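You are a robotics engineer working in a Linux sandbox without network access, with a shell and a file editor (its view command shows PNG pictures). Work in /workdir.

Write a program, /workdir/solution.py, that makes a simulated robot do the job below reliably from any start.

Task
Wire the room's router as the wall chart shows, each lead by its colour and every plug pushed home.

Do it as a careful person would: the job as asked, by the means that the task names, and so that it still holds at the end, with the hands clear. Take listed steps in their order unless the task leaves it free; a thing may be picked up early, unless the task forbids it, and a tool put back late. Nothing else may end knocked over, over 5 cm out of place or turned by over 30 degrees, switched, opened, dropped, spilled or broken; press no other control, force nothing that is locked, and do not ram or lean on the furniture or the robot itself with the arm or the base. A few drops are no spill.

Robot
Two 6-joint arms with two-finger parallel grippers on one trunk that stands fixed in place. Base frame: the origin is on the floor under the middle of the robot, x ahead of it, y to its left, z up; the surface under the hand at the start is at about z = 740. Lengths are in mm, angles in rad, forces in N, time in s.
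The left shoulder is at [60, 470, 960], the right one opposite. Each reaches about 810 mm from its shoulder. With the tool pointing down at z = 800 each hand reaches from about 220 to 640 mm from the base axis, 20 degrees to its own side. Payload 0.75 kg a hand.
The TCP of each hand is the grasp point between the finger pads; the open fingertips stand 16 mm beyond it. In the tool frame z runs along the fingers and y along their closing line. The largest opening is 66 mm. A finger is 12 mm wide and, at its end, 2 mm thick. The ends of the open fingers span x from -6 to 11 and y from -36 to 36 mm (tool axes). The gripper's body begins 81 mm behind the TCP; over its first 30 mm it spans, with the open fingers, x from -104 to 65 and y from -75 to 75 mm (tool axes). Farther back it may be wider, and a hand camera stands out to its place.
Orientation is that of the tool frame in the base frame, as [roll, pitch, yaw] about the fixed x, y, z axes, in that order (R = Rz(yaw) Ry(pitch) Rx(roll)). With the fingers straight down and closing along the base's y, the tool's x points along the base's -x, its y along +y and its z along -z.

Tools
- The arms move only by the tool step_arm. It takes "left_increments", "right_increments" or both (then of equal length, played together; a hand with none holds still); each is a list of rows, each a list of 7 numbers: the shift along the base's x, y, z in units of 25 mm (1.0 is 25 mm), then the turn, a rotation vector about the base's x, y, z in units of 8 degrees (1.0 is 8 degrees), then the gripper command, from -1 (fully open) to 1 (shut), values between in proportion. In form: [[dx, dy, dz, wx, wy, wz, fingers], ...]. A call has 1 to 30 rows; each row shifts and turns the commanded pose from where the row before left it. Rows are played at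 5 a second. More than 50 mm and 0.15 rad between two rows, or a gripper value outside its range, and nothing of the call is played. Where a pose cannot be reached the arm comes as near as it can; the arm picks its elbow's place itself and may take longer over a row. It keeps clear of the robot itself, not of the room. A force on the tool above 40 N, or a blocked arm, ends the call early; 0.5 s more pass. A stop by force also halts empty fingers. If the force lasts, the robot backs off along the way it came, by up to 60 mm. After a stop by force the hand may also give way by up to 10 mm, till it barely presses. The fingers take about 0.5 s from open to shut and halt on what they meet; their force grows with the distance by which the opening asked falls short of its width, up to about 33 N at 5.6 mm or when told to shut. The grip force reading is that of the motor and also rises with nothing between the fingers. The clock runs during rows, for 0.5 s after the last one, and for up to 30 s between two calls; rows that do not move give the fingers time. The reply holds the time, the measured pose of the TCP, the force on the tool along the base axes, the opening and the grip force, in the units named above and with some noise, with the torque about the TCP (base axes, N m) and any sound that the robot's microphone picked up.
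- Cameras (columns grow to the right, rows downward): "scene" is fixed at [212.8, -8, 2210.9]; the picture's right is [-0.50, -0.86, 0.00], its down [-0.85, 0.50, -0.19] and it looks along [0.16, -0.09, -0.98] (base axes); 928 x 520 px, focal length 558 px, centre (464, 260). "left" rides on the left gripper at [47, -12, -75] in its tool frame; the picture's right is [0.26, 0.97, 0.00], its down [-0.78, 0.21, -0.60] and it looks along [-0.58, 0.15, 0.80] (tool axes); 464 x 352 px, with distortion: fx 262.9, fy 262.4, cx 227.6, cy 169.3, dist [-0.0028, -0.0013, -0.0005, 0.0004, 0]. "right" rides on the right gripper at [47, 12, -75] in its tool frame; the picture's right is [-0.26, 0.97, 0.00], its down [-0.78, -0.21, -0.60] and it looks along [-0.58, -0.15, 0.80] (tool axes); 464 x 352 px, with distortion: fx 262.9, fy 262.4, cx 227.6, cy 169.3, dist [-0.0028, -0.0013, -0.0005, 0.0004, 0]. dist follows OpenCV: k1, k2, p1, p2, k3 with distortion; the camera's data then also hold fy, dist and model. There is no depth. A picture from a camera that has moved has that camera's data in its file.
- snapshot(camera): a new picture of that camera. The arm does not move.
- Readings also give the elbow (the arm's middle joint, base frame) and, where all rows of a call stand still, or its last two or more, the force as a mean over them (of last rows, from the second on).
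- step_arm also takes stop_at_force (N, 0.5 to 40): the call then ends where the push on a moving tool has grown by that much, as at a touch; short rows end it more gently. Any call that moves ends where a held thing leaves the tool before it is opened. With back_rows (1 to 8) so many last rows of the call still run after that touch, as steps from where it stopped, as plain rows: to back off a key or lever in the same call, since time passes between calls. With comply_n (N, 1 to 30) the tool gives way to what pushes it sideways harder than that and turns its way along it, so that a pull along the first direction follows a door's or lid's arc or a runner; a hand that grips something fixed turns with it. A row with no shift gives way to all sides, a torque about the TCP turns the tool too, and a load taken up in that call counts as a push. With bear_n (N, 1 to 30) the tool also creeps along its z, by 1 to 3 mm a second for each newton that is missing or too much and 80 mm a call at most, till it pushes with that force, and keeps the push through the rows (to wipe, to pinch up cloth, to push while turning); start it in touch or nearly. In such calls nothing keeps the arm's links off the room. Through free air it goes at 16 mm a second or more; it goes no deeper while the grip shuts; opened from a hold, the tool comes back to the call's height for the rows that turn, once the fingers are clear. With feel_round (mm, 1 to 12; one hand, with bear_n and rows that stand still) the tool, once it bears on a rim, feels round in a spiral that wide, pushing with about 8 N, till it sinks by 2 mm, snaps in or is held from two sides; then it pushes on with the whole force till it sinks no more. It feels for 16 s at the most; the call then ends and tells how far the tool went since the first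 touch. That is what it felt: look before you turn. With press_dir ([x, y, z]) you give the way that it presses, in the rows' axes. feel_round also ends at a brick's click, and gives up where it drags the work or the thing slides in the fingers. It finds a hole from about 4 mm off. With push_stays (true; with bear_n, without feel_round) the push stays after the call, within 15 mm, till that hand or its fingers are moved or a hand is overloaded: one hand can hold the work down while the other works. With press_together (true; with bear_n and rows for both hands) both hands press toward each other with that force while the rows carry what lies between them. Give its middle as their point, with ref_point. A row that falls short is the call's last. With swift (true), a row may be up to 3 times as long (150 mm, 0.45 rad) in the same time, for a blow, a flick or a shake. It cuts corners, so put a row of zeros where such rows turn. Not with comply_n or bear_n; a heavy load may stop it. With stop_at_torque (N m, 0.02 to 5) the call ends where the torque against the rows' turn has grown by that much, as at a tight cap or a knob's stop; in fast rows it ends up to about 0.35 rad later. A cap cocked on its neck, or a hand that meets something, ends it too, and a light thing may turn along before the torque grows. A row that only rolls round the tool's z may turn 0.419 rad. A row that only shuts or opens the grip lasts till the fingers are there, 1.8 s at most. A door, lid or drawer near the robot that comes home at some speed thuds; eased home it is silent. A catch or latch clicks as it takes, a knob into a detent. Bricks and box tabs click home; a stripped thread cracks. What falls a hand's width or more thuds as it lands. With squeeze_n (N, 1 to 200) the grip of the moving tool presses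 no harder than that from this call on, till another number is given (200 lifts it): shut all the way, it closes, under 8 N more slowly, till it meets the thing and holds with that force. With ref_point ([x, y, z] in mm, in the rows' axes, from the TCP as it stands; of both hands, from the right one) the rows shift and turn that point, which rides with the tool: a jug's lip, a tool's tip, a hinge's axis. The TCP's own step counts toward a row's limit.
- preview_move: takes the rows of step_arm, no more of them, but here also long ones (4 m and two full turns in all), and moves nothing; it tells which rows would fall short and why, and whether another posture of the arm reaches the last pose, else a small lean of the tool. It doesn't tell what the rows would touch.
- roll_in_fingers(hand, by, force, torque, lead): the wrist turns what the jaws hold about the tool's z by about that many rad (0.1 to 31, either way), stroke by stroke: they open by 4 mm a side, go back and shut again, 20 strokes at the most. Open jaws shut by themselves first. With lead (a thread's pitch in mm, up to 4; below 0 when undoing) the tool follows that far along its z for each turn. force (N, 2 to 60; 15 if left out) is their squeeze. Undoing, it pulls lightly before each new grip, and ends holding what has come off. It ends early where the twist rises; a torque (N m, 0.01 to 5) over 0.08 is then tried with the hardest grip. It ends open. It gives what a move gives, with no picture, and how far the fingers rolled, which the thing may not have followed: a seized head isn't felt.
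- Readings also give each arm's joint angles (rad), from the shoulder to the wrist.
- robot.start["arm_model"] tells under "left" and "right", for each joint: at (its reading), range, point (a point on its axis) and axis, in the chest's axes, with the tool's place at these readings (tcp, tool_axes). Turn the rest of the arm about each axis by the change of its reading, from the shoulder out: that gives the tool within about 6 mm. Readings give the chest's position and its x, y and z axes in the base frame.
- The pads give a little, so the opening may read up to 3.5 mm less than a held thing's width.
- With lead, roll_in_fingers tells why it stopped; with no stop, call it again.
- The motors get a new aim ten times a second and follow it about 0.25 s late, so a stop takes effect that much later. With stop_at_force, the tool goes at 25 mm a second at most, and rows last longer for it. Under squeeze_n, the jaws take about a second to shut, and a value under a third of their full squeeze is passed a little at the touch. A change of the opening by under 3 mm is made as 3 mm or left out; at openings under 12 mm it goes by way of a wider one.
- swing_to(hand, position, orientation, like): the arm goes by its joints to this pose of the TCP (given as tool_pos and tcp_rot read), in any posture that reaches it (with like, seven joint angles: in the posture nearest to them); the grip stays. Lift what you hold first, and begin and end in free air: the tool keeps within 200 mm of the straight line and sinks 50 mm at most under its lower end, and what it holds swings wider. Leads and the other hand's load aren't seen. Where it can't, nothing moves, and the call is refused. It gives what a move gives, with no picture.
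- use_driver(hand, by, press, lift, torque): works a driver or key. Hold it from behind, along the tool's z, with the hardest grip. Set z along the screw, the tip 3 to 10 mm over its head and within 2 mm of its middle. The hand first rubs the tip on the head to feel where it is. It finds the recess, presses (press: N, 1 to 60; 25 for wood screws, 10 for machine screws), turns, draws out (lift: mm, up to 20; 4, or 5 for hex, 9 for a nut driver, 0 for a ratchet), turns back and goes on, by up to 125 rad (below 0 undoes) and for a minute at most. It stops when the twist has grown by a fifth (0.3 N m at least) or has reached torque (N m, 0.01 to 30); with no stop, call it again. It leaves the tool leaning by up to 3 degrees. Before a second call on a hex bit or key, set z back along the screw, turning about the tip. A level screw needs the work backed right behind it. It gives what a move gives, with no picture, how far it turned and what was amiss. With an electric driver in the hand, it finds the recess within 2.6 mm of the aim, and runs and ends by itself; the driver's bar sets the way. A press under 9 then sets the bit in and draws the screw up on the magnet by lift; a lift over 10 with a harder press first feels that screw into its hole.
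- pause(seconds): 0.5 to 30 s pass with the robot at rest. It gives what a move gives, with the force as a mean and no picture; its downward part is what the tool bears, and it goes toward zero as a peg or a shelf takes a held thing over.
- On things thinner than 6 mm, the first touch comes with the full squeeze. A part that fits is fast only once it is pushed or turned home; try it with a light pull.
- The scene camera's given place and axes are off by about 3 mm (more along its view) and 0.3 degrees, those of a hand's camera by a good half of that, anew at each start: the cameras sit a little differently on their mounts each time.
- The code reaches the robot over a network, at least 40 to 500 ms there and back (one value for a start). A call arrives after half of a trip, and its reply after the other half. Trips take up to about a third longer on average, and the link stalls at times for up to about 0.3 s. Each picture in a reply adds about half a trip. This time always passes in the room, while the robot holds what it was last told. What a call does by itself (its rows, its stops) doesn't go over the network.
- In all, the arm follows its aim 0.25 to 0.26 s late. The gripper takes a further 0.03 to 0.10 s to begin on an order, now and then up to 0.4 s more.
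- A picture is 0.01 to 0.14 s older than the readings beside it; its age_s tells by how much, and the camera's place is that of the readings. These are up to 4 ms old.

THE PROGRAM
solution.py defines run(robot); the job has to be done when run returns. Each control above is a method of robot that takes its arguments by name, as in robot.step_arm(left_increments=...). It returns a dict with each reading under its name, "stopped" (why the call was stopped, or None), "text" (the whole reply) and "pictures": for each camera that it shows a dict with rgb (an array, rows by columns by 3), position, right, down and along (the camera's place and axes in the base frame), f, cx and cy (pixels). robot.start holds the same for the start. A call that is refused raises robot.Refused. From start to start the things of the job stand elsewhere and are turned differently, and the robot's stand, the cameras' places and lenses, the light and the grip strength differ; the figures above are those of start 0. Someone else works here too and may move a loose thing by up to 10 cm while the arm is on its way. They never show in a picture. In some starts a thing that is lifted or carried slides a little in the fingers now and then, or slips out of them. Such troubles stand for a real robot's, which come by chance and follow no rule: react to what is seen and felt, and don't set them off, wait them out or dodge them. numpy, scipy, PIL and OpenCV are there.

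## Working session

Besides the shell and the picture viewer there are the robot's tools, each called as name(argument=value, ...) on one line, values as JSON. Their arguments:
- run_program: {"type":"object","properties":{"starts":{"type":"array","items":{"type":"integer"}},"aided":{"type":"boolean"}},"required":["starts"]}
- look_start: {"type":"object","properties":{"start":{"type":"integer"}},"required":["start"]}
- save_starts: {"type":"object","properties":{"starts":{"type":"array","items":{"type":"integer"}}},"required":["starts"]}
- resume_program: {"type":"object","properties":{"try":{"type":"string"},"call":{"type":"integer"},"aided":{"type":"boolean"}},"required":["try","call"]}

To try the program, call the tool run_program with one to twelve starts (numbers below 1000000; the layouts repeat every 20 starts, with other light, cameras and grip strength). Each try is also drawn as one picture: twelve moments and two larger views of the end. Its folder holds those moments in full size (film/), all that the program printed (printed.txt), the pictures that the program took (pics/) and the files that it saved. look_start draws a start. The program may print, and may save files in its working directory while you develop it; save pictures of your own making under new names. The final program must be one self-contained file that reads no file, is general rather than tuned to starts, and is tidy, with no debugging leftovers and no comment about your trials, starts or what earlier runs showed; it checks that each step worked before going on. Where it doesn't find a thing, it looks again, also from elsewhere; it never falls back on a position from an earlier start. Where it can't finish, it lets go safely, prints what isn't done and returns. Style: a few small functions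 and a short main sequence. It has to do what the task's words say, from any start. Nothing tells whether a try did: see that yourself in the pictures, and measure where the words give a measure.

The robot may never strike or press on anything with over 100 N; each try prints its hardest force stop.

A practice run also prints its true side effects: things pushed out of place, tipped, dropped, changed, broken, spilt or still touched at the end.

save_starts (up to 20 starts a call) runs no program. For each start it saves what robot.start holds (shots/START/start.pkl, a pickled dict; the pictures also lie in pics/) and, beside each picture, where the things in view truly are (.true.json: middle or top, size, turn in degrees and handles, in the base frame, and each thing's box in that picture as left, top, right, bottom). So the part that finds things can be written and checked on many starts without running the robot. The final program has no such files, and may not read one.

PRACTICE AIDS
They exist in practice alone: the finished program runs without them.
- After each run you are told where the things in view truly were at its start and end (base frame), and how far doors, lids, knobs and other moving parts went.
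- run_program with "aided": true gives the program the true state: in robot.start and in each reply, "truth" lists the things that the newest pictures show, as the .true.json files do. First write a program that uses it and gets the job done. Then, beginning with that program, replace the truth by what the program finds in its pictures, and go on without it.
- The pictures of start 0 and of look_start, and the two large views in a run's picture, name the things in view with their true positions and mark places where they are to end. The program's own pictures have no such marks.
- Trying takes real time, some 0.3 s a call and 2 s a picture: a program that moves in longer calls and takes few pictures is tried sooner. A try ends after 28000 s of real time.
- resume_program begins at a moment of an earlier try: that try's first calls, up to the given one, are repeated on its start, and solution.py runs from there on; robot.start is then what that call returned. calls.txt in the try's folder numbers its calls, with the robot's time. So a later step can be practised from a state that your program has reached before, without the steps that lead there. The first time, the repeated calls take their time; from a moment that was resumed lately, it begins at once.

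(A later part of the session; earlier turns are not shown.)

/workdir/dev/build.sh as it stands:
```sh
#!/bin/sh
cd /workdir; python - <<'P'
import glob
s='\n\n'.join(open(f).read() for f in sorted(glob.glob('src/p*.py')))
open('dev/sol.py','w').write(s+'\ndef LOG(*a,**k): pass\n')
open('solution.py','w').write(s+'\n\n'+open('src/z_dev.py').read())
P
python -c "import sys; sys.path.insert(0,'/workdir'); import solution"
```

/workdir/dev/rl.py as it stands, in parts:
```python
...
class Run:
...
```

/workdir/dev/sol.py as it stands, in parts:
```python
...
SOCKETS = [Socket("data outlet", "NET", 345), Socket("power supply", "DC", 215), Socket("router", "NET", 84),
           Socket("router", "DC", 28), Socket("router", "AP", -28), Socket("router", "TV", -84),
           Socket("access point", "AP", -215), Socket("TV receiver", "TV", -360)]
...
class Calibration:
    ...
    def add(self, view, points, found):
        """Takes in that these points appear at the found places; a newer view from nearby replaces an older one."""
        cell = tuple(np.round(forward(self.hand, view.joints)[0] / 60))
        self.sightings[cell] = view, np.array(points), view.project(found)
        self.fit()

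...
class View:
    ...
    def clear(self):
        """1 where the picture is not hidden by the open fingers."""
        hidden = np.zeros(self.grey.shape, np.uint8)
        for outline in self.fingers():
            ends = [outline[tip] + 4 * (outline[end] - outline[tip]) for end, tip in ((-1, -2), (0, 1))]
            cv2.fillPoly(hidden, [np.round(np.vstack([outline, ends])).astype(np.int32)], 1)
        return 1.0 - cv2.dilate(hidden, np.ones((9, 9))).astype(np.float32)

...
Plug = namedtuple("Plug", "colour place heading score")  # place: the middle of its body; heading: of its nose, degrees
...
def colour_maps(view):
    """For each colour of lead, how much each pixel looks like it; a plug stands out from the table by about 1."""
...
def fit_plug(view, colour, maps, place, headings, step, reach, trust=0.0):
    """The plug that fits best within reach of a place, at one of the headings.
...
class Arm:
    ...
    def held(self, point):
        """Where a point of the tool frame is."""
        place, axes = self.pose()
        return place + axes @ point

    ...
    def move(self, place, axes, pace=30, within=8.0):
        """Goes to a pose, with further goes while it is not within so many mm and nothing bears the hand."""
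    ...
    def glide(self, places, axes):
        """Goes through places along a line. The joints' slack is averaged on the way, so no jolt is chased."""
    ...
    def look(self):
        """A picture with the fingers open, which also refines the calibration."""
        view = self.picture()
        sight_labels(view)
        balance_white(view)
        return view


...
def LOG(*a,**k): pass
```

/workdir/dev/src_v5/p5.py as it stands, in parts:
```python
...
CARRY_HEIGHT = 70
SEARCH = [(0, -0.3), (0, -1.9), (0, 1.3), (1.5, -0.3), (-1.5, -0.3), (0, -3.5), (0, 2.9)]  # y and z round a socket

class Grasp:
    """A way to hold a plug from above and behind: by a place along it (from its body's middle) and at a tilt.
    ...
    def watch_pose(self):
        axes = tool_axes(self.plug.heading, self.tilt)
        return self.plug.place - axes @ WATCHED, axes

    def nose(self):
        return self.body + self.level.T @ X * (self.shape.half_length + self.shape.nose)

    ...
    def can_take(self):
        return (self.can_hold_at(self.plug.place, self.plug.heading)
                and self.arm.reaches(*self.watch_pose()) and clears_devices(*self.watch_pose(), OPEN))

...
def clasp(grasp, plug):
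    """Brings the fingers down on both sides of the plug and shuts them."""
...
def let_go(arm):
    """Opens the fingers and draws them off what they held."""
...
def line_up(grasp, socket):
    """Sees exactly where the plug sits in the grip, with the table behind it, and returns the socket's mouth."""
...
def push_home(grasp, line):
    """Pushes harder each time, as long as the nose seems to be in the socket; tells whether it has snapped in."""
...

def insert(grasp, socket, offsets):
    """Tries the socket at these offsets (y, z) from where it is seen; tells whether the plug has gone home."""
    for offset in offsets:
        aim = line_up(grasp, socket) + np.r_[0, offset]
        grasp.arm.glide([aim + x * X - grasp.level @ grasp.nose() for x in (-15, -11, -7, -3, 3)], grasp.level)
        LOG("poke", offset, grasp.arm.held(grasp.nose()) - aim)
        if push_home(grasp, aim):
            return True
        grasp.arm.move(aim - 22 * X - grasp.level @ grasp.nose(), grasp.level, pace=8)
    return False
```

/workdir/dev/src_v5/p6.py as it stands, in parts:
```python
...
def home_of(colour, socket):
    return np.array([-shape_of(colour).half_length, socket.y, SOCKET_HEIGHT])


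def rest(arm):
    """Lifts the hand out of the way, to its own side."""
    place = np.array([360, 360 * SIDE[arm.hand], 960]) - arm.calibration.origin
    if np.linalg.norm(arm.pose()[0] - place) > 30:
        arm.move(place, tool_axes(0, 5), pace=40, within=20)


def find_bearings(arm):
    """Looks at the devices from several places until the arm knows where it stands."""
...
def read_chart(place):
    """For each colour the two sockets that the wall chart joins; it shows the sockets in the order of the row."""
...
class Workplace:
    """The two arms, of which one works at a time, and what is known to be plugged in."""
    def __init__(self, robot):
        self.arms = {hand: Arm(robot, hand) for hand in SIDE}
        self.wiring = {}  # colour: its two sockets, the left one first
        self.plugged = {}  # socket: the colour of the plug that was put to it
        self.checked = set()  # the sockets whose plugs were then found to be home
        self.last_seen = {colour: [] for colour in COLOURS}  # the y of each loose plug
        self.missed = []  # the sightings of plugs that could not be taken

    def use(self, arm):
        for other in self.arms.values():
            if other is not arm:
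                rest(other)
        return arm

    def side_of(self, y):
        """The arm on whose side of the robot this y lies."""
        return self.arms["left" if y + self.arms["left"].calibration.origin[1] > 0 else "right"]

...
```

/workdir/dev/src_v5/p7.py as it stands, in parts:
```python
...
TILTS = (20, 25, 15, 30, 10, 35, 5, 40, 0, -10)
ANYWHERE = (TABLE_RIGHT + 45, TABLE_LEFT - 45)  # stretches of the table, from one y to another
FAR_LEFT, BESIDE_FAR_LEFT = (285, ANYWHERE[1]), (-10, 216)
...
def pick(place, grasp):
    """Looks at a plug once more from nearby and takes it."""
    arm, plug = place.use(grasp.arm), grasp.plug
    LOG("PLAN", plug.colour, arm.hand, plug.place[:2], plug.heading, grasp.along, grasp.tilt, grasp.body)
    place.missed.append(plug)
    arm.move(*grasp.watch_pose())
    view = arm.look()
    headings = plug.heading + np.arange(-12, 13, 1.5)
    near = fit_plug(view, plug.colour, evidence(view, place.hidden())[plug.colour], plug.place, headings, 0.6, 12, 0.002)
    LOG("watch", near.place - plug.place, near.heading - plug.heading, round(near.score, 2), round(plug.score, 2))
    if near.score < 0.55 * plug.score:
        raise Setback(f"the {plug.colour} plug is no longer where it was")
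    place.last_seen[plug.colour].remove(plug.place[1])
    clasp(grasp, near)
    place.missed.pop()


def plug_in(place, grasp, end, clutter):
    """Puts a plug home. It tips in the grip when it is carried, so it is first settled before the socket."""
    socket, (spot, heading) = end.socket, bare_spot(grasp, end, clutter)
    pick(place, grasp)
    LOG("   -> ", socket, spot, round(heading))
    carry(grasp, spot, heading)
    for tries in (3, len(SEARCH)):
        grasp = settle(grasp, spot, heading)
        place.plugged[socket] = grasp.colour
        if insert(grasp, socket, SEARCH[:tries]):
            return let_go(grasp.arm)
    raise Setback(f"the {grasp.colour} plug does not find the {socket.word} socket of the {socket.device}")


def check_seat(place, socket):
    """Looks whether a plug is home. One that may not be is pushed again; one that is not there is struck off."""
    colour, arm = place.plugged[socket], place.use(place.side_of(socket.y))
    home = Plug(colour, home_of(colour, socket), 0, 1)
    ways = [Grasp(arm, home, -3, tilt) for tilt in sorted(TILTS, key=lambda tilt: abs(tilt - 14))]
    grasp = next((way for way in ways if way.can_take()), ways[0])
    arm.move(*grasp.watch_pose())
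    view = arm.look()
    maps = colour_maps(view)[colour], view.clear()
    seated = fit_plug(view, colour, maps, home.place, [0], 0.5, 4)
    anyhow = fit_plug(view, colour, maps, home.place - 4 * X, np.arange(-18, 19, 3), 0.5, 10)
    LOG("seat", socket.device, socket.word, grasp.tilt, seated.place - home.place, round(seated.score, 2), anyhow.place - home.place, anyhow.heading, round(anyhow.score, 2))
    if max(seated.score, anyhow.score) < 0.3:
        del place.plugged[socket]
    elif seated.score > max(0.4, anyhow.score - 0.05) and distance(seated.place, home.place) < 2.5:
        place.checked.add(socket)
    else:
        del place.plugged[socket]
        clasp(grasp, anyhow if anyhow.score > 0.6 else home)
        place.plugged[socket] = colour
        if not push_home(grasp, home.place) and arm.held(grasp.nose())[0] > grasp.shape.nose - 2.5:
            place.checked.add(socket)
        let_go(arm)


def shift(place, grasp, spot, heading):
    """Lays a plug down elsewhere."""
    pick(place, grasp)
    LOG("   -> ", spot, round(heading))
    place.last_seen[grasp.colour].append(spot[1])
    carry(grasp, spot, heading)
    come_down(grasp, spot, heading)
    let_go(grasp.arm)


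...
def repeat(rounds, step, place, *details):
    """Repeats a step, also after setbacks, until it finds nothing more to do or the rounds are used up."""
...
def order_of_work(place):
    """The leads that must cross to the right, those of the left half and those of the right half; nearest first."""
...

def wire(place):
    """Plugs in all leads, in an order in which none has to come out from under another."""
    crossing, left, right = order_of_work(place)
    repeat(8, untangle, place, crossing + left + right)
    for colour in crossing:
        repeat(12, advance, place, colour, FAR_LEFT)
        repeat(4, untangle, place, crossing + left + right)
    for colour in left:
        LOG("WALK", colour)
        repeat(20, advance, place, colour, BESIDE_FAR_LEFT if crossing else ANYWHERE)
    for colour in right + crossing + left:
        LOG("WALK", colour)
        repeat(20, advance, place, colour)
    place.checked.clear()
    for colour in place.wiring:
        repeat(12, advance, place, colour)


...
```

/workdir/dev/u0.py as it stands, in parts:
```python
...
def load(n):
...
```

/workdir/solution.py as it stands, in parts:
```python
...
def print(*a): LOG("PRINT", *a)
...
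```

```bash
cd /workdir; python - <<'P'
def sub(f,a,b):
    s=open(f).read(); assert s.count(a)==1,(f,a,s.count(a)); open(f,'w').write(s.replace(a,b))
def between(f,a,b,new):
    s=open(f).read(); i=s.index(a); j=s.index(b,i) if b else len(s); open(f,'w').write(s[:i]+new+s[j:])
f='src/p5.py'
sub(f,"SEARCH = [(0, -0.3), (0, -1.9), (0, 1.3), (1.5, -0.3), (-1.5, -0.3), (0, -3.5), (0, 2.9)]  # y and z round a socket",
"SEARCH = [(0, -0.3), (0, -1), (-1.4, -0.3), (1.4, -0.3), (0, 1.3), (0, -2.6), (0, 2.9)]  # y and z round a socket")
between(f,'def insert',None,'''def insert(grasp, socket, offsets):
    """Tries the socket at these offsets (y, z) from where it is seen; tells whether the plug has gone home."""
    arm = grasp.arm
    for offset in offsets:
        aim = line_up(grasp, socket) + np.r_[0, offset]
        arm.glide([aim + x * X - grasp.level @ grasp.nose() for x in (-15, -11, -7, -3, 3)], grasp.level)
        LOG("poke", offset, grasp.arm.held(grasp.nose()) - aim)
        if push_home(grasp, aim):
            return True
        askew = arm.held(grasp.nose())[0] > 5  # it went in and jammed
        arm.move(aim - 22 * X - grasp.level @ grasp.nose(), grasp.level, pace=8)
        if askew:
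            break
    return False
''')
f='src/p6.py'
sub(f,'''        self.plugged = {}  # socket: the colour of the plug that was put to it
        self.checked = set()  # the sockets whose plugs were then found to be home
''','''        self.order = ()  # see order_of_work
        self.plugged = {}  # socket: the colour of the plug that was put to it
        self.latched = set()  # the sockets whose plugs were heard or felt to go home
        self.checked = set()  # the sockets whose plugs were then found to be home
        self.picks = 0
''')
f='src/p7.py'
sub(f,'''    place.missed.pop()
''','''    place.missed.pop()
    place.picks += 1
''')
sub(f,'''    for tries in (3, len(SEARCH)):''','''    for tries in (2, 4, len(SEARCH)):''')
sub(f,'''            return let_go(grasp.arm)
''','''            place.latched.add(socket)
            return let_go(grasp.arm)
''')
between(f,'def check_seat','def shift','''def check_seat(place, socket):
    """Looks whether a plug is home. One that may not be is pushed again; one that is not there is struck off."""
    colour, arm = place.plugged[socket], place.use(place.side_of(socket.y))
    home = Plug(colour, home_of(colour, socket), 0, 1)
    ways = [Grasp(arm, home, -3, tilt) for tilt in sorted(TILTS, key=lambda tilt: abs(tilt - 14))]
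    grasp = next((way for way in ways if way.can_take()), ways[0])
    arm.move(*grasp.watch_pose())
    view = arm.look()
    maps = colour_maps(view)[colour], view.clear()
    plug = fit_plug(view, colour, maps, home.place, np.arange(-18, 19, 3), 0.5, 14, 0.001)
    out, aside, _ = home.place - plug.place
    LOG("seat", socket.device, socket.word, grasp.tilt, plug.place - home.place, plug.heading, round(plug.score, 2))
    if socket in place.latched and plug.score > 0.38 and out < 2.5 and abs(aside) < 5 and abs(plug.heading) < 10:
        return place.checked.add(socket)
    del place.plugged[socket]
    place.latched.discard(socket)
    if plug.score > 0.28:
        clasp(grasp, plug if plug.score > 0.6 else home)
        place.plugged[socket] = colour
        if push_home(grasp, home.place):
            place.latched.add(socket)
        elif arm.held(grasp.nose())[0] > grasp.shape.nose - 2.5:
            place.latched.add(socket)
            place.checked.add(socket)
        let_go(arm)


''')
between(f,'def wire',None,'''def get_ready(place):
    """Finds the arms' bearings, reads the chart and lays down the order of work; tells whether any is still amiss."""
    if all(arm.calibration.sightings or find_bearings(place.use(arm)) for arm in place.arms.values()):
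        LOG("cal", [(a.calibration.origin, np.degrees(a.calibration.offsets)) for a in place.arms.values()])
        place.wiring = place.wiring or read_chart(place)
    if place.wiring:
        place.order = order_of_work(place)
    return not place.order


def wire(place):
    """Plugs in all leads, in an order in which none has to come out from under another."""
    crossing, left, right = place.order
    repeat(8, untangle, place, crossing + left + right)
    for colour in crossing:
        repeat(12, advance, place, colour, FAR_LEFT)
        repeat(4, untangle, place, crossing + left + right)
    for colour in left:
        LOG("WALK", colour)
        repeat(20, advance, place, colour, BESIDE_FAR_LEFT if crossing else ANYWHERE)
    for colour in right + crossing + left:
        LOG("WALK", colour)
        repeat(20, advance, place, colour)


def inspect(place):
    """Checks all plugs anew and mends what is amiss; tells whether a lead was moved for that."""
    picks = place.picks
    place.checked.clear()
    for colour in place.wiring:
        repeat(12, advance, place, colour)
    return place.picks > picks


def stand_clear(place):
    for arm in place.arms.values():
        rest(arm)


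def run(robot):
    place = Workplace(robot)
    repeat(3, get_ready, place)
    if place.order:
        wire(place)
        repeat(3, inspect, place)
    else:
        print("not done: nothing is wired, as the devices or the wall chart could not be made out")
    repeat(3, stand_clear, place)
    for colour, sockets in place.wiring.items():
        for socket in set(sockets) - place.checked:
            print(f"not done: the {colour} plug is not home in the {socket.word} socket of the {socket.device}")
''')
P
cat > dev/final.sh <<'P'
#!/bin/sh
# the tidy build, without logging
cd /workdir; python - <<'Q'
import glob,re
s='\n\n'.join(open(f).read() for f in sorted(glob.glob('src/p*.py')))
s=re.sub(r'^ *LOG\(.*\n','',s,flags=re.M)
open('solution.py','w').write(s)
Q
python -c "import sys; sys.path.insert(0,'/workdir'); import solution"; wc -l solution.py; awk 'length>120{print FILENAME": "FNR" "length}' solution.py
P
sh dev/final.sh; sh dev/build.sh; python -m pyflakes dev/sol.py 2>&1 | head
cat > dev/s4.py <<'P'
# offline: the seat fit on the logged pictures
import sys,re,glob; sys.path.insert(0,'dev')
from rl import *
col={'NET':'blue','DC':'black','AP':'green','TV':'yellow'}; out={}
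for d in sum([sorted(glob.glob(f'runs/{r}_start*')) for r in sys.argv[1:]],[]):
    R=Run(d[5:])
    for l in open(d+'/log.txt'):
        m=re.match(r'\[(\d+) \d+\] seat (.*?) (NET|DC|AP|TV) -?\d+ \[',l)
        if not m: continue
        s=[s for s in SOCKETS if s.device==m[2] and s.word==m[3]][0]; c=col[m[3]]; v=R.view(int(m[1])-1); h=home_of(c,s)
        p=fit_plug(v,c,(colour_maps(v)[c],v.clear()),h,np.arange(-18,19,3),0.5,14,0.001); o=h-p.place
        out.setdefault(c,[]).append([p.score,o[0],o[1],p.heading])
        if not(p.score>.38 and o[0]<2.5 and abs(o[1])<5 and abs(p.heading)<10): print(d,m[1],s.device,s.word,o,p.heading,round(p.score,2))
np.set_printoptions(precision=2)
for c,a in out.items(): print(c,len(a),np.percentile(a,[3,50,97],axis=0).T.tolist().__repr__()[:0],np.percentile(a,[3,50,97],axis=0).T.ravel())
P
python dev/s4.py 018 019 020
```

```text
1250 solution.py
solution.py: 208 121
solution.py: 381 121
solution.py: 398 122
solution.py: 410 121
solution.py: 795 122
solution.py: 879 121
solution.py: 978 127
solution.py: 1073 121
python3.13: No module named pyflakes
runs/018_start37 476 TV receiver TV [0. 0. 0.] -9 0.0
runs/019_start33 342 TV receiver TV [0.  0.3 0. ] -15 0.0
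runs/019_start33 718 data outlet NET [0. 0. 0.] -12 0.0
runs/019_start34 405 TV receiver TV [0. 0. 0.] 3 0.0
runs/019_start34 854 power supply DC [-2.   2.8  0. ] 12 0.19
runs/019_start34 857 router DC [1.1 4.5 0. ] 3 0.29
runs/019_start36 604 data outlet NET [-0.  0.  0.] 15 0.0
black 89  [ 0.44  0.53  0.87 -1.83 -0.79  0.14 -1.28  0.8   2.69 -4.08  0.    3.  ]
blue 90  [ 0.8   0.87  0.89 -0.    0.9   1.86 -0.22  0.12  0.53  0.    0.    3.  ]
yellow 91  [ 0.38  0.72  0.86 -0.19  0.42  1.38 -0.57  0.47  0.99 -3.    0.    3.  ]
green 88  [ 0.81  0.86  0.88  0.41  0.86  1.95 -0.13  0.36  0.67  0.    0.    0.  ]
```

```bash
cd /workdir; python - <<'P'
def sub(f,a,b):
    s=open(f).read(); assert s.count(a)==1,(f,a,s.count(a)); open(f,'w').write(s.replace(a,b))
f='src/p7.py'
sub(f,"if plug.score > 0.28:","if plug.score > 0.32:")
sub(f,'''    place.checked.clear()
    for colour in place.wiring:
''','''    place.checked.clear()
    for arm in place.arms.values():
        if any("pop" in sound for sound in arm.sounds):  # some plug was pulled, so each is pushed again
            place.latched.clear()
        arm.sounds.clear()
    for colour in place.wiring:
''')
P
sh dev/final.sh >/dev/null; awk 'length>120{print FNR": "$0}' solution.py; sh dev/build.sh
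```

```text
208:     columns, rows = (np.arange(-round(half / step), round(half / step) + 1) * step for half in (half_width, half_height))
381:     red, green, blue = np.log(cv2.GaussianBlur(view.rgb, (0, 0), 0.6) / view.calibration.white + 0.05).transpose(2, 0, 1)
398:     return np.dstack([cv2.Sobel(smooth, cv2.CV_32F, 1, 0, scale=0.125), cv2.Sobel(smooth, cv2.CV_32F, 0, 1, scale=0.125)])
410:             layers.append(draw([cv2.convexHull((half - flat[:, 1::-1] / step).astype(np.float32))], (2 * half + 1,) * 2))
795:         colours = [max(COLOURS, key=lambda c: tints[c][row, column]) for column in find_peaks(line, 0.35, distance=12)[0]]
879:                     tint = np.clip(cv2.morphologyEx(tint * visible, cv2.MORPH_TOPHAT, np.ones((11, 11))) * 3 - 1.2, 0, 1)
978:         for spot in grid(np.array([-110, sum(ANYWHERE) / 2, LYING_HEIGHT]), Y, X, np.ptp(ANYWHERE) / 2, 50, 10).reshape(-1, 3):
1073:     near = fit_plug(view, plug.colour, evidence(view, place.hidden())[plug.colour], plug.place, headings, 0.6, 12, 0.002)
```

run_program(starts=[1000,1001,1002,1003,1004,1005,1006,1007,1008,1009,1010,1011], aided=true)

```text
start 1000: the program ran to its end; ended at 1298 s after 722 calls; force stops 2, the hardest at 40 N; side effects: none; picture: runs/021_start1000/film.png
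truly, at the start (base frame, mm): blue lead middle [310.0, -274.0, 744.0]; blue plug middle [447.0, -223.0, 747.0], turned -88.0 degrees; blue plug middle [419.0, -339.0, 747.0], turned -92.0 degrees; black lead middle [329.0, -70.0, 743.0]; black plug middle [457.0, -27.0, 747.0], turned -98.0 degrees; black plug middle [441.0, -146.0, 747.0], turned -98.0 degrees; green lead middle [362.0, 180.0, 743.0]; green plug middle [492.0, 225.0, 747.0], turned -97.0 degrees; green plug middle [478.0, 106.0, 747.0], turned -97.0 degrees; yellow lead middle [282.0, -398.0, 744.0]; yellow plug middle [405.0, -387.0, 747.0], turned -116.0 degrees; yellow plug middle [388.0, -503.0, 747.0], turned -115.0 degrees
truly, at the end (base frame, mm): blue lead middle [402.0, 49.0, 754.0]; blue plug middle [511.0, 180.0, 768.0], turned -90.0 degrees; blue plug middle [511.0, -81.0, 768.0], turned -90.0 degrees; black lead middle [392.0, -43.0, 752.0]; black plug middle [510.0, 50.0, 768.0], turned -90.0 degrees; black plug middle [509.0, -137.0, 768.0], turned -91.0 degrees; green lead middle [392.0, -285.0, 752.0]; green plug middle [512.0, -193.0, 768.0], turned -90.0 degrees; green plug middle [511.0, -380.0, 768.0], turned -90.0 degrees; yellow lead middle [405.0, -386.0, 752.0]; yellow plug middle [511.0, -249.0, 768.0], turned -90.0 degrees; yellow plug middle [511.0, -525.0, 768.0], turned -90.0 degrees
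snaps 8 pokes 12 plans 14 prints 1 exc 0 calls 722

start 1001: the program ran to its end; ended at 1278 s after 653 calls; force stops 0; side effects: none; picture: runs/021_start1001/film.png
truly, at the start (base frame, mm): blue lead middle [313.0, -125.0, 743.0]; blue plug middle [417.0, -50.0, 747.0], turned -72.0 degrees; blue plug middle [453.0, -164.0, 747.0], turned -72.0 degrees; black lead middle [363.0, 163.0, 743.0]; black plug middle [497.0, 182.0, 747.0], turned -108.0 degrees; black plug middle [460.0, 68.0, 747.0], turned -108.0 degrees; green lead middle [259.0, 244.0, 744.0]; green plug middle [389.0, 287.0, 747.0], turned -97.0 degrees; green plug middle [375.0, 168.0, 747.0], turned -99.0 degrees; yellow lead middle [304.0, -308.0, 743.0]; yellow plug middle [377.0, -192.0, 747.0], turned -58.0 degrees; yellow plug middle [441.0, -294.0, 747.0], turned -58.0 degrees
truly, at the end (base frame, mm): blue lead middle [402.0, 259.0, 753.0]; blue plug middle [511.0, 380.0, 768.0], turned -90.0 degrees; blue plug middle [512.0, 119.0, 768.0], turned -90.0 degrees; black lead middle [392.0, 156.0, 751.0]; black plug middle [509.0, 250.0, 768.0], turned -90.0 degrees; black plug middle [510.0, 63.0, 768.0], turned -90.0 degrees; green lead middle [392.0, -85.0, 752.0]; green plug middle [511.0, 7.0, 768.0], turned -90.0 degrees; green plug middle [511.0, -180.0, 768.0], turned -90.0 degrees; yellow lead middle [405.0, -188.0, 752.0]; yellow plug middle [511.0, -49.0, 768.0], turned -90.0 degrees; yellow plug middle [511.0, -325.0, 768.0], turned -90.0 degrees
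snaps 8 pokes 8 plans 16 prints 0 exc 0 calls 653

start 1002: the program ran to its end; ended at 1238 s after 629 calls; force stops 0; side effects: none; picture: runs/021_start1002/film.png
truly, at the start (base frame, mm): blue lead middle [343.0, -210.0, 743.0]; blue plug middle [438.0, -111.0, 747.0], turned -70.0 degrees; blue plug middle [480.0, -223.0, 747.0], turned -70.0 degrees; black lead middle [367.0, 26.0, 743.0]; black plug middle [480.0, 99.0, 747.0], turned -86.0 degrees; black plug middle [495.0, -20.0, 747.0], turned -83.0 degrees; green lead middle [256.0, 135.0, 743.0]; green plug middle [376.0, 202.0, 747.0], turned -87.0 degrees; green plug middle [383.0, 80.0, 747.0], turned -89.0 degrees; yellow lead middle [367.0, -366.0, 743.0]; yellow plug middle [490.0, -307.0, 747.0], turned -90.0 degrees; yellow plug middle [490.0, -427.0, 747.0], turned -90.0 degrees
truly, at the end (base frame, mm): blue lead middle [402.0, 148.0, 754.0]; blue plug middle [511.0, 280.0, 768.0], turned -89.0 degrees; blue plug middle [511.0, 19.0, 768.0], turned -90.0 degrees; black lead middle [393.0, 58.0, 751.0]; black plug middle [510.0, 150.0, 768.0], turned -90.0 degrees; black plug middle [510.0, -37.0, 768.0], turned -90.0 degrees; green lead middle [392.0, -185.0, 753.0]; green plug middle [511.0, -93.0, 768.0], turned -90.0 degrees; green plug middle [511.0, -280.0, 768.0], turned -90.0 degrees; yellow lead middle [405.0, -287.0, 751.0]; yellow plug middle [511.0, -150.0, 768.0], turned -90.0 degrees; yellow plug middle [511.0, -425.0, 768.0], turned -90.0 degrees
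snaps 8 pokes 8 plans 15 prints 0 exc 0 calls 629

start 1003: the program ran to its end; ended at 1081 s after 642 calls; force stops 0; side effects: none; picture: runs/021_start1003/film.png
truly, at the start (base frame, mm): blue lead middle [297.0, -202.0, 743.0]; blue plug middle [429.0, -162.0, 747.0], turned -99.0 degrees; blue plug middle [410.0, -280.0, 747.0], turned -99.0 degrees; black lead middle [264.0, -23.0, 743.0]; black plug middle [378.0, 52.0, 747.0], turned -83.0 degrees; black plug middle [392.0, -67.0, 747.0], turned -83.0 degrees; green lead middle [355.0, 359.0, 743.0]; green plug middle [492.0, 354.0, 747.0], turned -118.0 degrees; green plug middle [436.0, 248.0, 747.0], turned -118.0 degrees; yellow lead middle [300.0, -422.0, 743.0]; yellow plug middle [403.0, -331.0, 747.0], turned -75.0 degrees; yellow plug middle [435.0, -447.0, 747.0], turned -75.0 degrees
truly, at the end (base frame, mm): blue lead middle [401.0, 148.0, 753.0]; blue plug middle [511.0, 280.0, 767.0], turned -90.0 degrees; blue plug middle [511.0, 19.0, 768.0], turned -90.0 degrees; black lead middle [393.0, 57.0, 751.0]; black plug middle [510.0, 150.0, 768.0], turned -90.0 degrees; green lead middle [392.0, -188.0, 753.0]; green plug middle [511.0, -94.0, 768.0], turned -90.0 degrees; green plug middle [511.0, -280.0, 768.0], turned -90.0 degrees; yellow lead middle [404.0, -287.0, 752.0]; yellow plug middle [511.0, -150.0, 768.0], turned -90.0 degrees; yellow plug middle [510.0, -425.0, 768.0], turned -90.0 degrees
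snaps 8 pokes 9 plans 15 prints 0 exc 0 calls 642

start 1004: the program ran to its end; ended at 1173 s after 595 calls; force stops 0; side effects: none; picture: runs/021_start1004/film.png
truly, at the start (base frame, mm): blue lead middle [317.0, -94.0, 743.0]; blue plug middle [423.0, -7.0, 747.0], turned -77.0 degrees; blue plug middle [451.0, -124.0, 747.0], turned -77.0 degrees; black lead middle [301.0, 111.0, 743.0]; black plug middle [408.0, 195.0, 747.0], turned -78.0 degrees; black plug middle [433.0, 78.0, 747.0], turned -78.0 degrees; green lead middle [358.0, 402.0, 743.0]; green plug middle [495.0, 408.0, 747.0], turned -113.0 degrees; green plug middle [447.0, 298.0, 747.0], turned -113.0 degrees; yellow lead middle [268.0, -290.0, 743.0]; yellow plug middle [366.0, -194.0, 747.0], turned -72.0 degrees; yellow plug middle [404.0, -308.0, 747.0], turned -72.0 degrees
truly, at the end (base frame, mm): blue lead middle [402.0, 248.0, 754.0]; blue plug middle [512.0, 380.0, 768.0], turned -90.0 degrees; blue plug middle [511.0, 119.0, 768.0], turned -90.0 degrees; black lead middle [393.0, 159.0, 751.0]; black plug middle [510.0, 250.0, 768.0], turned -90.0 degrees; black plug middle [510.0, 63.0, 768.0], turned -91.0 degrees; green lead middle [392.0, -85.0, 752.0]; green plug middle [510.0, 7.0, 768.0], turned -90.0 degrees; green plug middle [511.0, -180.0, 768.0], turned -90.0 degrees; yellow lead middle [405.0, -187.0, 752.0]; yellow plug middle [511.0, -50.0, 768.0], turned -90.0 degrees; yellow plug middle [511.0, -325.0, 768.0], turned -91.0 degrees
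snaps 8 pokes 9 plans 12 prints 0 exc 0 calls 595

start 1005: the program ran to its end; ended at 1124 s after 628 calls; force stops 0; side effects: none; picture: runs/021_start1005/film.png
truly, at the start (base frame, mm): blue lead middle [326.0, -190.0, 743.0]; blue plug middle [442.0, -116.0, 747.0], turned -84.0 degrees; blue plug middle [456.0, -236.0, 747.0], turned -84.0 degrees; black lead middle [333.0, -26.0, 743.0]; black plug middle [394.0, 95.0, 747.0], turned -53.0 degrees; black plug middle [466.0, 0.0, 747.0], turned -53.0 degrees; green lead middle [284.0, 343.0, 743.0]; green plug middle [421.0, 335.0, 747.0], turned -119.0 degrees; green plug middle [363.0, 230.0, 747.0], turned -119.0 degrees; yellow lead middle [359.0, -334.0, 743.0]; yellow plug middle [495.0, -321.0, 747.0], turned -110.0 degrees; yellow plug middle [454.0, -433.0, 747.0], turned -110.0 degrees
truly, at the end (base frame, mm): blue lead middle [402.0, 198.0, 754.0]; blue plug middle [511.0, 330.0, 768.0], turned -90.0 degrees; blue plug middle [512.0, 69.0, 768.0], turned -90.0 degrees; black lead middle [393.0, 108.0, 752.0]; black plug middle [510.0, 200.0, 768.0], turned -90.0 degrees; black plug middle [510.0, 13.0, 768.0], turned -90.0 degrees; green lead middle [392.0, -135.0, 753.0]; green plug middle [511.0, -43.0, 768.0], turned -90.0 degrees; yellow lead middle [405.0, -237.0, 752.0]; yellow plug middle [511.0, -99.0, 768.0], turned -90.0 degrees; yellow plug middle [511.0, -375.0, 768.0], turned -91.0 degrees
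snaps 8 pokes 8 plans 15 prints 0 exc 0 calls 628

start 1006: the program ran to its end; ended at 1194 s after 727 calls; force stops 0; side effects: none; picture: runs/021_start1006/film.png
truly, at the start (base frame, mm): blue lead middle [305.0, -139.0, 743.0]; blue plug middle [422.0, -67.0, 747.0], turned -84.0 degrees; blue plug middle [434.0, -186.0, 747.0], turned -84.0 degrees; black lead middle [283.0, 174.0, 743.0]; black plug middle [416.0, 203.0, 747.0], turned -104.0 degrees; black plug middle [387.0, 86.0, 747.0], turned -104.0 degrees; green lead middle [368.0, 168.0, 744.0]; green plug middle [443.0, 273.0, 747.0], turned -55.0 degrees; green plug middle [511.0, 175.0, 747.0], turned -55.0 degrees; yellow lead middle [349.0, -318.0, 743.0]; yellow plug middle [469.0, -252.0, 747.0], turned -87.0 degrees; yellow plug middle [475.0, -372.0, 747.0], turned -87.0 degrees
truly, at the end (base frame, mm): blue lead middle [402.0, 249.0, 754.0]; blue plug middle [512.0, 380.0, 768.0], turned -90.0 degrees; blue plug middle [511.0, 119.0, 768.0], turned -90.0 degrees; black lead middle [393.0, 157.0, 751.0]; black plug middle [510.0, 250.0, 768.0], turned -90.0 degrees; black plug middle [510.0, 63.0, 768.0], turned -90.0 degrees; green lead middle [394.0, -73.0, 753.0]; green plug middle [511.0, 7.0, 768.0], turned -90.0 degrees; green plug middle [512.0, -180.0, 768.0], turned -90.0 degrees; yellow lead middle [404.0, -186.0, 751.0]; yellow plug middle [511.0, -49.0, 768.0], turned -90.0 degrees; yellow plug middle [510.0, -324.0, 768.0], turned -92.0 degrees
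snaps 8 pokes 13 plans 16 prints 0 exc 0 calls 727

start 1007: the program ran to its end; ended at 1591 s after 793 calls; force stops 0; side effects: none; picture: runs/021_start1007/film.png
truly, at the start (base frame, mm): blue lead middle [295.0, -171.0, 743.0]; blue plug middle [407.0, -92.0, 747.0], turned -81.0 degrees; blue plug middle [426.0, -210.0, 747.0], turned -81.0 degrees; black lead middle [311.0, 43.0, 744.0]; black plug middle [418.0, 119.0, 747.0], turned -84.0 degrees; black plug middle [444.0, 1.0, 747.0], turned -83.0 degrees; green lead middle [266.0, 156.0, 743.0]; green plug middle [403.0, 167.0, 747.0], turned -112.0 degrees; green plug middle [356.0, 52.0, 747.0], turned -111.0 degrees; yellow lead middle [359.0, -446.0, 743.0]; yellow plug middle [454.0, -347.0, 747.0], turned -70.0 degrees; yellow plug middle [495.0, -459.0, 747.0], turned -70.0 degrees
truly, at the end (base frame, mm): blue lead middle [402.0, 148.0, 754.0]; blue plug middle [512.0, 280.0, 768.0], turned -90.0 degrees; blue plug middle [511.0, 19.0, 768.0], turned -90.0 degrees; black lead middle [393.0, 57.0, 752.0]; black plug middle [510.0, 150.0, 768.0], turned -90.0 degrees; black plug middle [509.0, -37.0, 768.0], turned -90.0 degrees; green lead middle [392.0, -185.0, 753.0]; green plug middle [511.0, -93.0, 768.0], turned -90.0 degrees; green plug middle [511.0, -280.0, 768.0], turned -90.0 degrees; yellow lead middle [405.0, -287.0, 752.0]; yellow plug middle [511.0, -150.0, 768.0], turned -90.0 degrees; yellow plug middle [511.0, -425.0, 768.0], turned -90.0 degrees
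snaps 8 pokes 8 plans 18 prints 0 exc 0 calls 793

start 1008: the program ran to its end; ended at 1086 s after 620 calls; force stops 0; side effects: none; picture: runs/021_start1008/film.png
truly, at the start (base frame, mm): blue lead middle [352.0, -252.0, 743.0]; blue plug middle [442.0, -148.0, 747.0], turned -67.0 degrees; blue plug middle [489.0, -259.0, 747.0], turned -67.0 degrees; black lead middle [254.0, -23.0, 743.0]; black plug middle [353.0, 68.0, 747.0], turned -74.0 degrees; black plug middle [387.0, -47.0, 747.0], turned -74.0 degrees; green lead middle [312.0, 206.0, 743.0]; green plug middle [385.0, 322.0, 747.0], turned -58.0 degrees; green plug middle [449.0, 221.0, 747.0], turned -58.0 degrees; yellow lead middle [263.0, -412.0, 743.0]; yellow plug middle [377.0, -334.0, 747.0], turned -81.0 degrees; yellow plug middle [395.0, -452.0, 747.0], turned -81.0 degrees
truly, at the end (base frame, mm): blue lead middle [402.0, 149.0, 755.0]; blue plug middle [511.0, 280.0, 769.0], turned -90.0 degrees; blue plug middle [511.0, 19.0, 768.0], turned -90.0 degrees; black lead middle [393.0, 57.0, 752.0]; black plug middle [510.0, 150.0, 768.0], turned -90.0 degrees; green lead middle [392.0, -185.0, 752.0]; green plug middle [511.0, -93.0, 768.0], turned -90.0 degrees; green plug middle [511.0, -280.0, 768.0], turned -90.0 degrees; yellow lead middle [404.0, -287.0, 752.0]; yellow plug middle [511.0, -149.0, 768.0], turned -90.0 degrees; yellow plug middle [511.0, -425.0, 768.0], turned -91.0 degrees
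snaps 8 pokes 9 plans 14 prints 0 exc 0 calls 620

start 1009: the program ran to its end; ended at 1131 s after 660 calls; force stops 0; side effects: none; picture: runs/021_start1009/film.png
truly, at the start (base frame, mm): blue lead middle [295.0, -191.0, 744.0]; blue plug middle [384.0, -87.0, 747.0], turned -66.0 degrees; blue plug middle [433.0, -197.0, 747.0], turned -67.0 degrees; black lead middle [345.0, -24.0, 743.0]; black plug middle [411.0, 92.0, 747.0], turned -54.0 degrees; black plug middle [481.0, -5.0, 747.0], turned -54.0 degrees; green lead middle [285.0, 279.0, 743.0]; green plug middle [421.0, 266.0, 747.0], turned -121.0 degrees; green plug middle [359.0, 163.0, 747.0], turned -121.0 degrees; yellow lead middle [380.0, -219.0, 743.0]; yellow plug middle [515.0, -196.0, 747.0], turned -106.0 degrees; yellow plug middle [482.0, -312.0, 747.0], turned -106.0 degrees
truly, at the end (base frame, mm): blue lead middle [401.0, 149.0, 754.0]; blue plug middle [512.0, 280.0, 768.0], turned -90.0 degrees; blue plug middle [510.0, 19.0, 768.0], turned -90.0 degrees; black lead middle [392.0, 60.0, 752.0]; black plug middle [510.0, 150.0, 768.0], turned -90.0 degrees; black plug middle [510.0, -37.0, 768.0], turned -90.0 degrees; green lead middle [392.0, -184.0, 752.0]; green plug middle [511.0, -93.0, 768.0], turned -90.0 degrees; green plug middle [511.0, -280.0, 767.0], turned -90.0 degrees; yellow lead middle [405.0, -286.0, 752.0]; yellow plug middle [511.0, -149.0, 768.0], turned -90.0 degrees; yellow plug middle [511.0, -425.0, 768.0], turned -90.0 degrees
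snaps 8 pokes 10 plans 15 prints 0 exc 0 calls 660

start 1010: the program ran to its end; ended at 1145 s after 634 calls; force stops 0; side effects: none; picture: runs/021_start1010/film.png
truly, at the start (base frame, mm): blue lead middle [332.0, -121.0, 743.0]; blue plug middle [469.0, -115.0, 747.0], turned -113.0 degrees; blue plug middle [422.0, -225.0, 747.0], turned -113.0 degrees; black lead middle [348.0, 141.0, 743.0]; black plug middle [476.0, 190.0, 747.0], turned -92.0 degrees; black plug middle [462.0, 72.0, 747.0], turned -95.0 degrees; green lead middle [334.0, 282.0, 743.0]; green plug middle [437.0, 370.0, 747.0], turned -73.0 degrees; green plug middle [470.0, 255.0, 747.0], turned -78.0 degrees; yellow lead middle [336.0, -346.0, 743.0]; yellow plug middle [455.0, -277.0, 747.0], turned -86.0 degrees; yellow plug middle [464.0, -397.0, 747.0], turned -86.0 degrees
truly, at the end (base frame, mm): blue lead middle [401.0, 198.0, 754.0]; blue plug middle [510.0, 330.0, 768.0], turned -90.0 degrees; blue plug middle [512.0, 69.0, 768.0], turned -90.0 degrees; black lead middle [393.0, 108.0, 752.0]; black plug middle [510.0, 200.0, 768.0], turned -90.0 degrees; black plug middle [510.0, 13.0, 768.0], turned -90.0 degrees; green lead middle [392.0, -135.0, 752.0]; green plug middle [511.0, -43.0, 768.0], turned -90.0 degrees; green plug middle [511.0, -230.0, 768.0], turned -90.0 degrees; yellow lead middle [405.0, -237.0, 752.0]; yellow plug middle [511.0, -100.0, 768.0], turned -90.0 degrees; yellow plug middle [511.0, -375.0, 768.0], turned -91.0 degrees
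snaps 8 pokes 8 plans 15 prints 0 exc 0 calls 634

start 1011: the program ran to its end; ended at 1106 s after 580 calls; force stops 0; side effects: none; picture: runs/021_start1011/film.png
truly, at the start (base frame, mm): blue lead middle [304.0, -58.0, 744.0]; blue plug middle [418.0, 21.0, 747.0], turned -81.0 degrees; blue plug middle [435.0, -98.0, 747.0], turned -81.0 degrees; black lead middle [325.0, 7.0, 744.0]; black plug middle [442.0, 76.0, 747.0], turned -85.0 degrees; black plug middle [452.0, -44.0, 747.0], turned -85.0 degrees; green lead middle [256.0, 339.0, 743.0]; green plug middle [372.0, 412.0, 747.0], turned -84.0 degrees; green plug middle [385.0, 293.0, 747.0], turned -84.0 degrees; yellow lead middle [360.0, -168.0, 743.0]; yellow plug middle [494.0, -140.0, 747.0], turned -105.0 degrees; yellow plug middle [465.0, -257.0, 747.0], turned -105.0 degrees
truly, at the end (base frame, mm): blue lead middle [402.0, 249.0, 755.0]; blue plug middle [511.0, 380.0, 768.0], turned -90.0 degrees; blue plug middle [511.0, 119.0, 768.0], turned -90.0 degrees; black lead middle [393.0, 158.0, 752.0]; black plug middle [510.0, 250.0, 768.0], turned -90.0 degrees; black plug middle [510.0, 63.0, 768.0], turned -90.0 degrees; green lead middle [392.0, -86.0, 753.0]; green plug middle [511.0, 7.0, 768.0], turned -90.0 degrees; green plug middle [511.0, -180.0, 768.0], turned -90.0 degrees; yellow lead middle [405.0, -186.0, 752.0]; yellow plug middle [511.0, -49.0, 768.0], turned -90.0 degrees; yellow plug middle [511.0, -325.0, 768.0], turned -90.0 degrees
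snaps 8 pokes 8 plans 12 prints 0 exc 0 calls 580
```

```bash
cd /workdir; cp -r src dev/src_v6; cat > dev/ok.py <<'P'
# last logged truth for every socket
import sys,pickle,glob,numpy as np
Y0=[-165,35,-65,-65,35,-15,35,-65,-65,-65,-15,35,35,-65,-65,-65,-165,-15,-65,-165]
S={'blue':(345,84),'black':(215,28),'green':(-28,-215),'yellow':(-84,-360)}
for d in sum([sorted(glob.glob(f'runs/{r}_start*')) for r in sys.argv[1:]],[]):
    L=pickle.load(open(d+'/log.pkl','rb')); y0=Y0[int(d.split('start')[1])%20]; bad=[]
    for c,ys in S.items():
        P=next((P for r in L[::-1] for P in [[t for t in r.get('truth',[]) if t['name']==c+' plug']] if len(P)==2),[])
        for y in ys:
            if not any(t['centre'][0]>(508.5 if c=='black' else 509.5) and abs(t['centre'][1]-y-y0)<2 and abs(t['centre'][2]-768)<2 for t in P): bad.append((c,y))
    T=open(d+'/log.txt').read()
    print(d[5:],'OK' if not bad else bad,[l[:130] for l in T.split('\n') if 'PRINT' in l or 'pop' in l or 'thud' in l])
P
python dev/ok.py 021; grep -n -B12 -A4 'force' runs/021_start1000/log.txt | cut -c1-210 | head -60
```

```text
021_start1000 OK ['[617 1110] PRINT the blue plug does not find the NET socket of the data outlet']
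021_start1001 OK []
021_start1002 OK []
021_start1003 OK []
021_start1004 OK []
021_start1005 OK []
021_start1006 OK []
021_start1007 OK []
021_start1008 OK []
021_start1009 OK []
021_start1010 OK []
021_start1011 OK []
292-[550 982]    down 13 [ 1.4 -0.   1.1] [-4.4  3.7  1.1]
293-[551 983]    down 5 [0.6 0.  0.2] [-5.1  2.9  1.6]
294-[553 986]    down 0 [ 0.1  0.9 -0.5] [-4.2  2.9  2. ]
295-[557 993] held [-2.2  0.5  0. ] 0.76
296-[560 996] label [ 0.  -0.7  0.2]
297-[562 999]    glide [ 0.1  0.9 -0.1] [-5.2  3.6  1.3]
298-[563 1000]    glide [0.2 0.4 0.7] [-5.9  2.9  1.2]
299-[564 1002]    glide [0.5 0.1 0.4] [-6.7  4.3  1.1]
300-[565 1003]    glide [-1.1  0.3 -0.4] [-6.8  3.5  0.9]
301-[565 1003] poke (0, -0.3) [ 2.   0.4 -0.3]
302-[566 1006]    push 14 [ 7.6 -0.  -0.4] [-1.9 -0.2  0. ]
303-[567 1010]    push 21 [11.6 -0.1 -0.2] [-0.6 -1.8  4.6]
304:[568 1012] TEXT ['stopped in row 8 (left hand): the force on the tool passed its limit at 40 N (the readings are from after the stop); the commanded pose is now the measured one']
305-[568 1012]    push 24 [11.2 -0.3 -0.4] [-3.5  2.5  5.5]
306-[569 1017]    push 27 [11.5 -0.2 -0.4] [-6.2  0.6  8.7]
307-[569 1017] pushed 27 [11.5 -0.2 -0.4] [-6.2  0.6  8.7] []
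308-[572 1023]    down 26 [-0.3 -0.1 -1.1] [ 5.7 -3.9 -3.5]
--
326-[597 1072]    down 5 [ 0.1 -0.8  0.7] [-5.3  3.8  1.9]
327-[599 1076]    down 0 [-0.3  1.7  0.5] [ 1.5 -1.2  2. ]
328-[603 1082] held [-1.4  0.7  0. ] 0.71
329-[606 1085] label [ 0.  -0.5  0.1]
330-[608 1088]    glide [ 0.7 -0.5  0.1] [-5.5  4.2  0.2]
331-[609 1089]    glide [-0.1  0.7  0.3] [-5.7  3.9  0.1]
332-[610 1091]    glide [ 0.2  1.4 -0.5] [-6.4  4.9 -1. ]
333-[611 1092]    glide [-0.3 -0.3 -1.1] [-7.4  4.4  1.4]
334-[611 1092] poke (0, -0.3) [ 2.7 -0.3 -1.2]
335-[612 1095]    push 14 [ 8.  -0.4 -0.7] [ 0.9 -2.2  2.7]
336-[613 1100]    push 21 [11.7 -0.1 -0.6] [-4.5  0.5  1.8]
337-[614 1104]    push 24 [11.5 -0.  -0.7] [-11.6   5.6   3.5]
338:[615 1106] TEXT ['stopped in row 10 (left hand): the force on the tool passed its limit at 40 N (the readings are from after the stop); the commanded pose is now the measured one']
339-[615 1106]    push 27 [11.5 -0.2 -0.6] [-2.2  2.6  5.6]
340-[615 1106] pushed 27 [11.5 -0.2 -0.6] [-2.2  2.6  5.6] []
341-[617 1110] PRINT the blue plug does not find the NET socket of the data outlet
342-[625 1123] seat data outlet NET 15 [0. 0. 0.] -18 0.0
```

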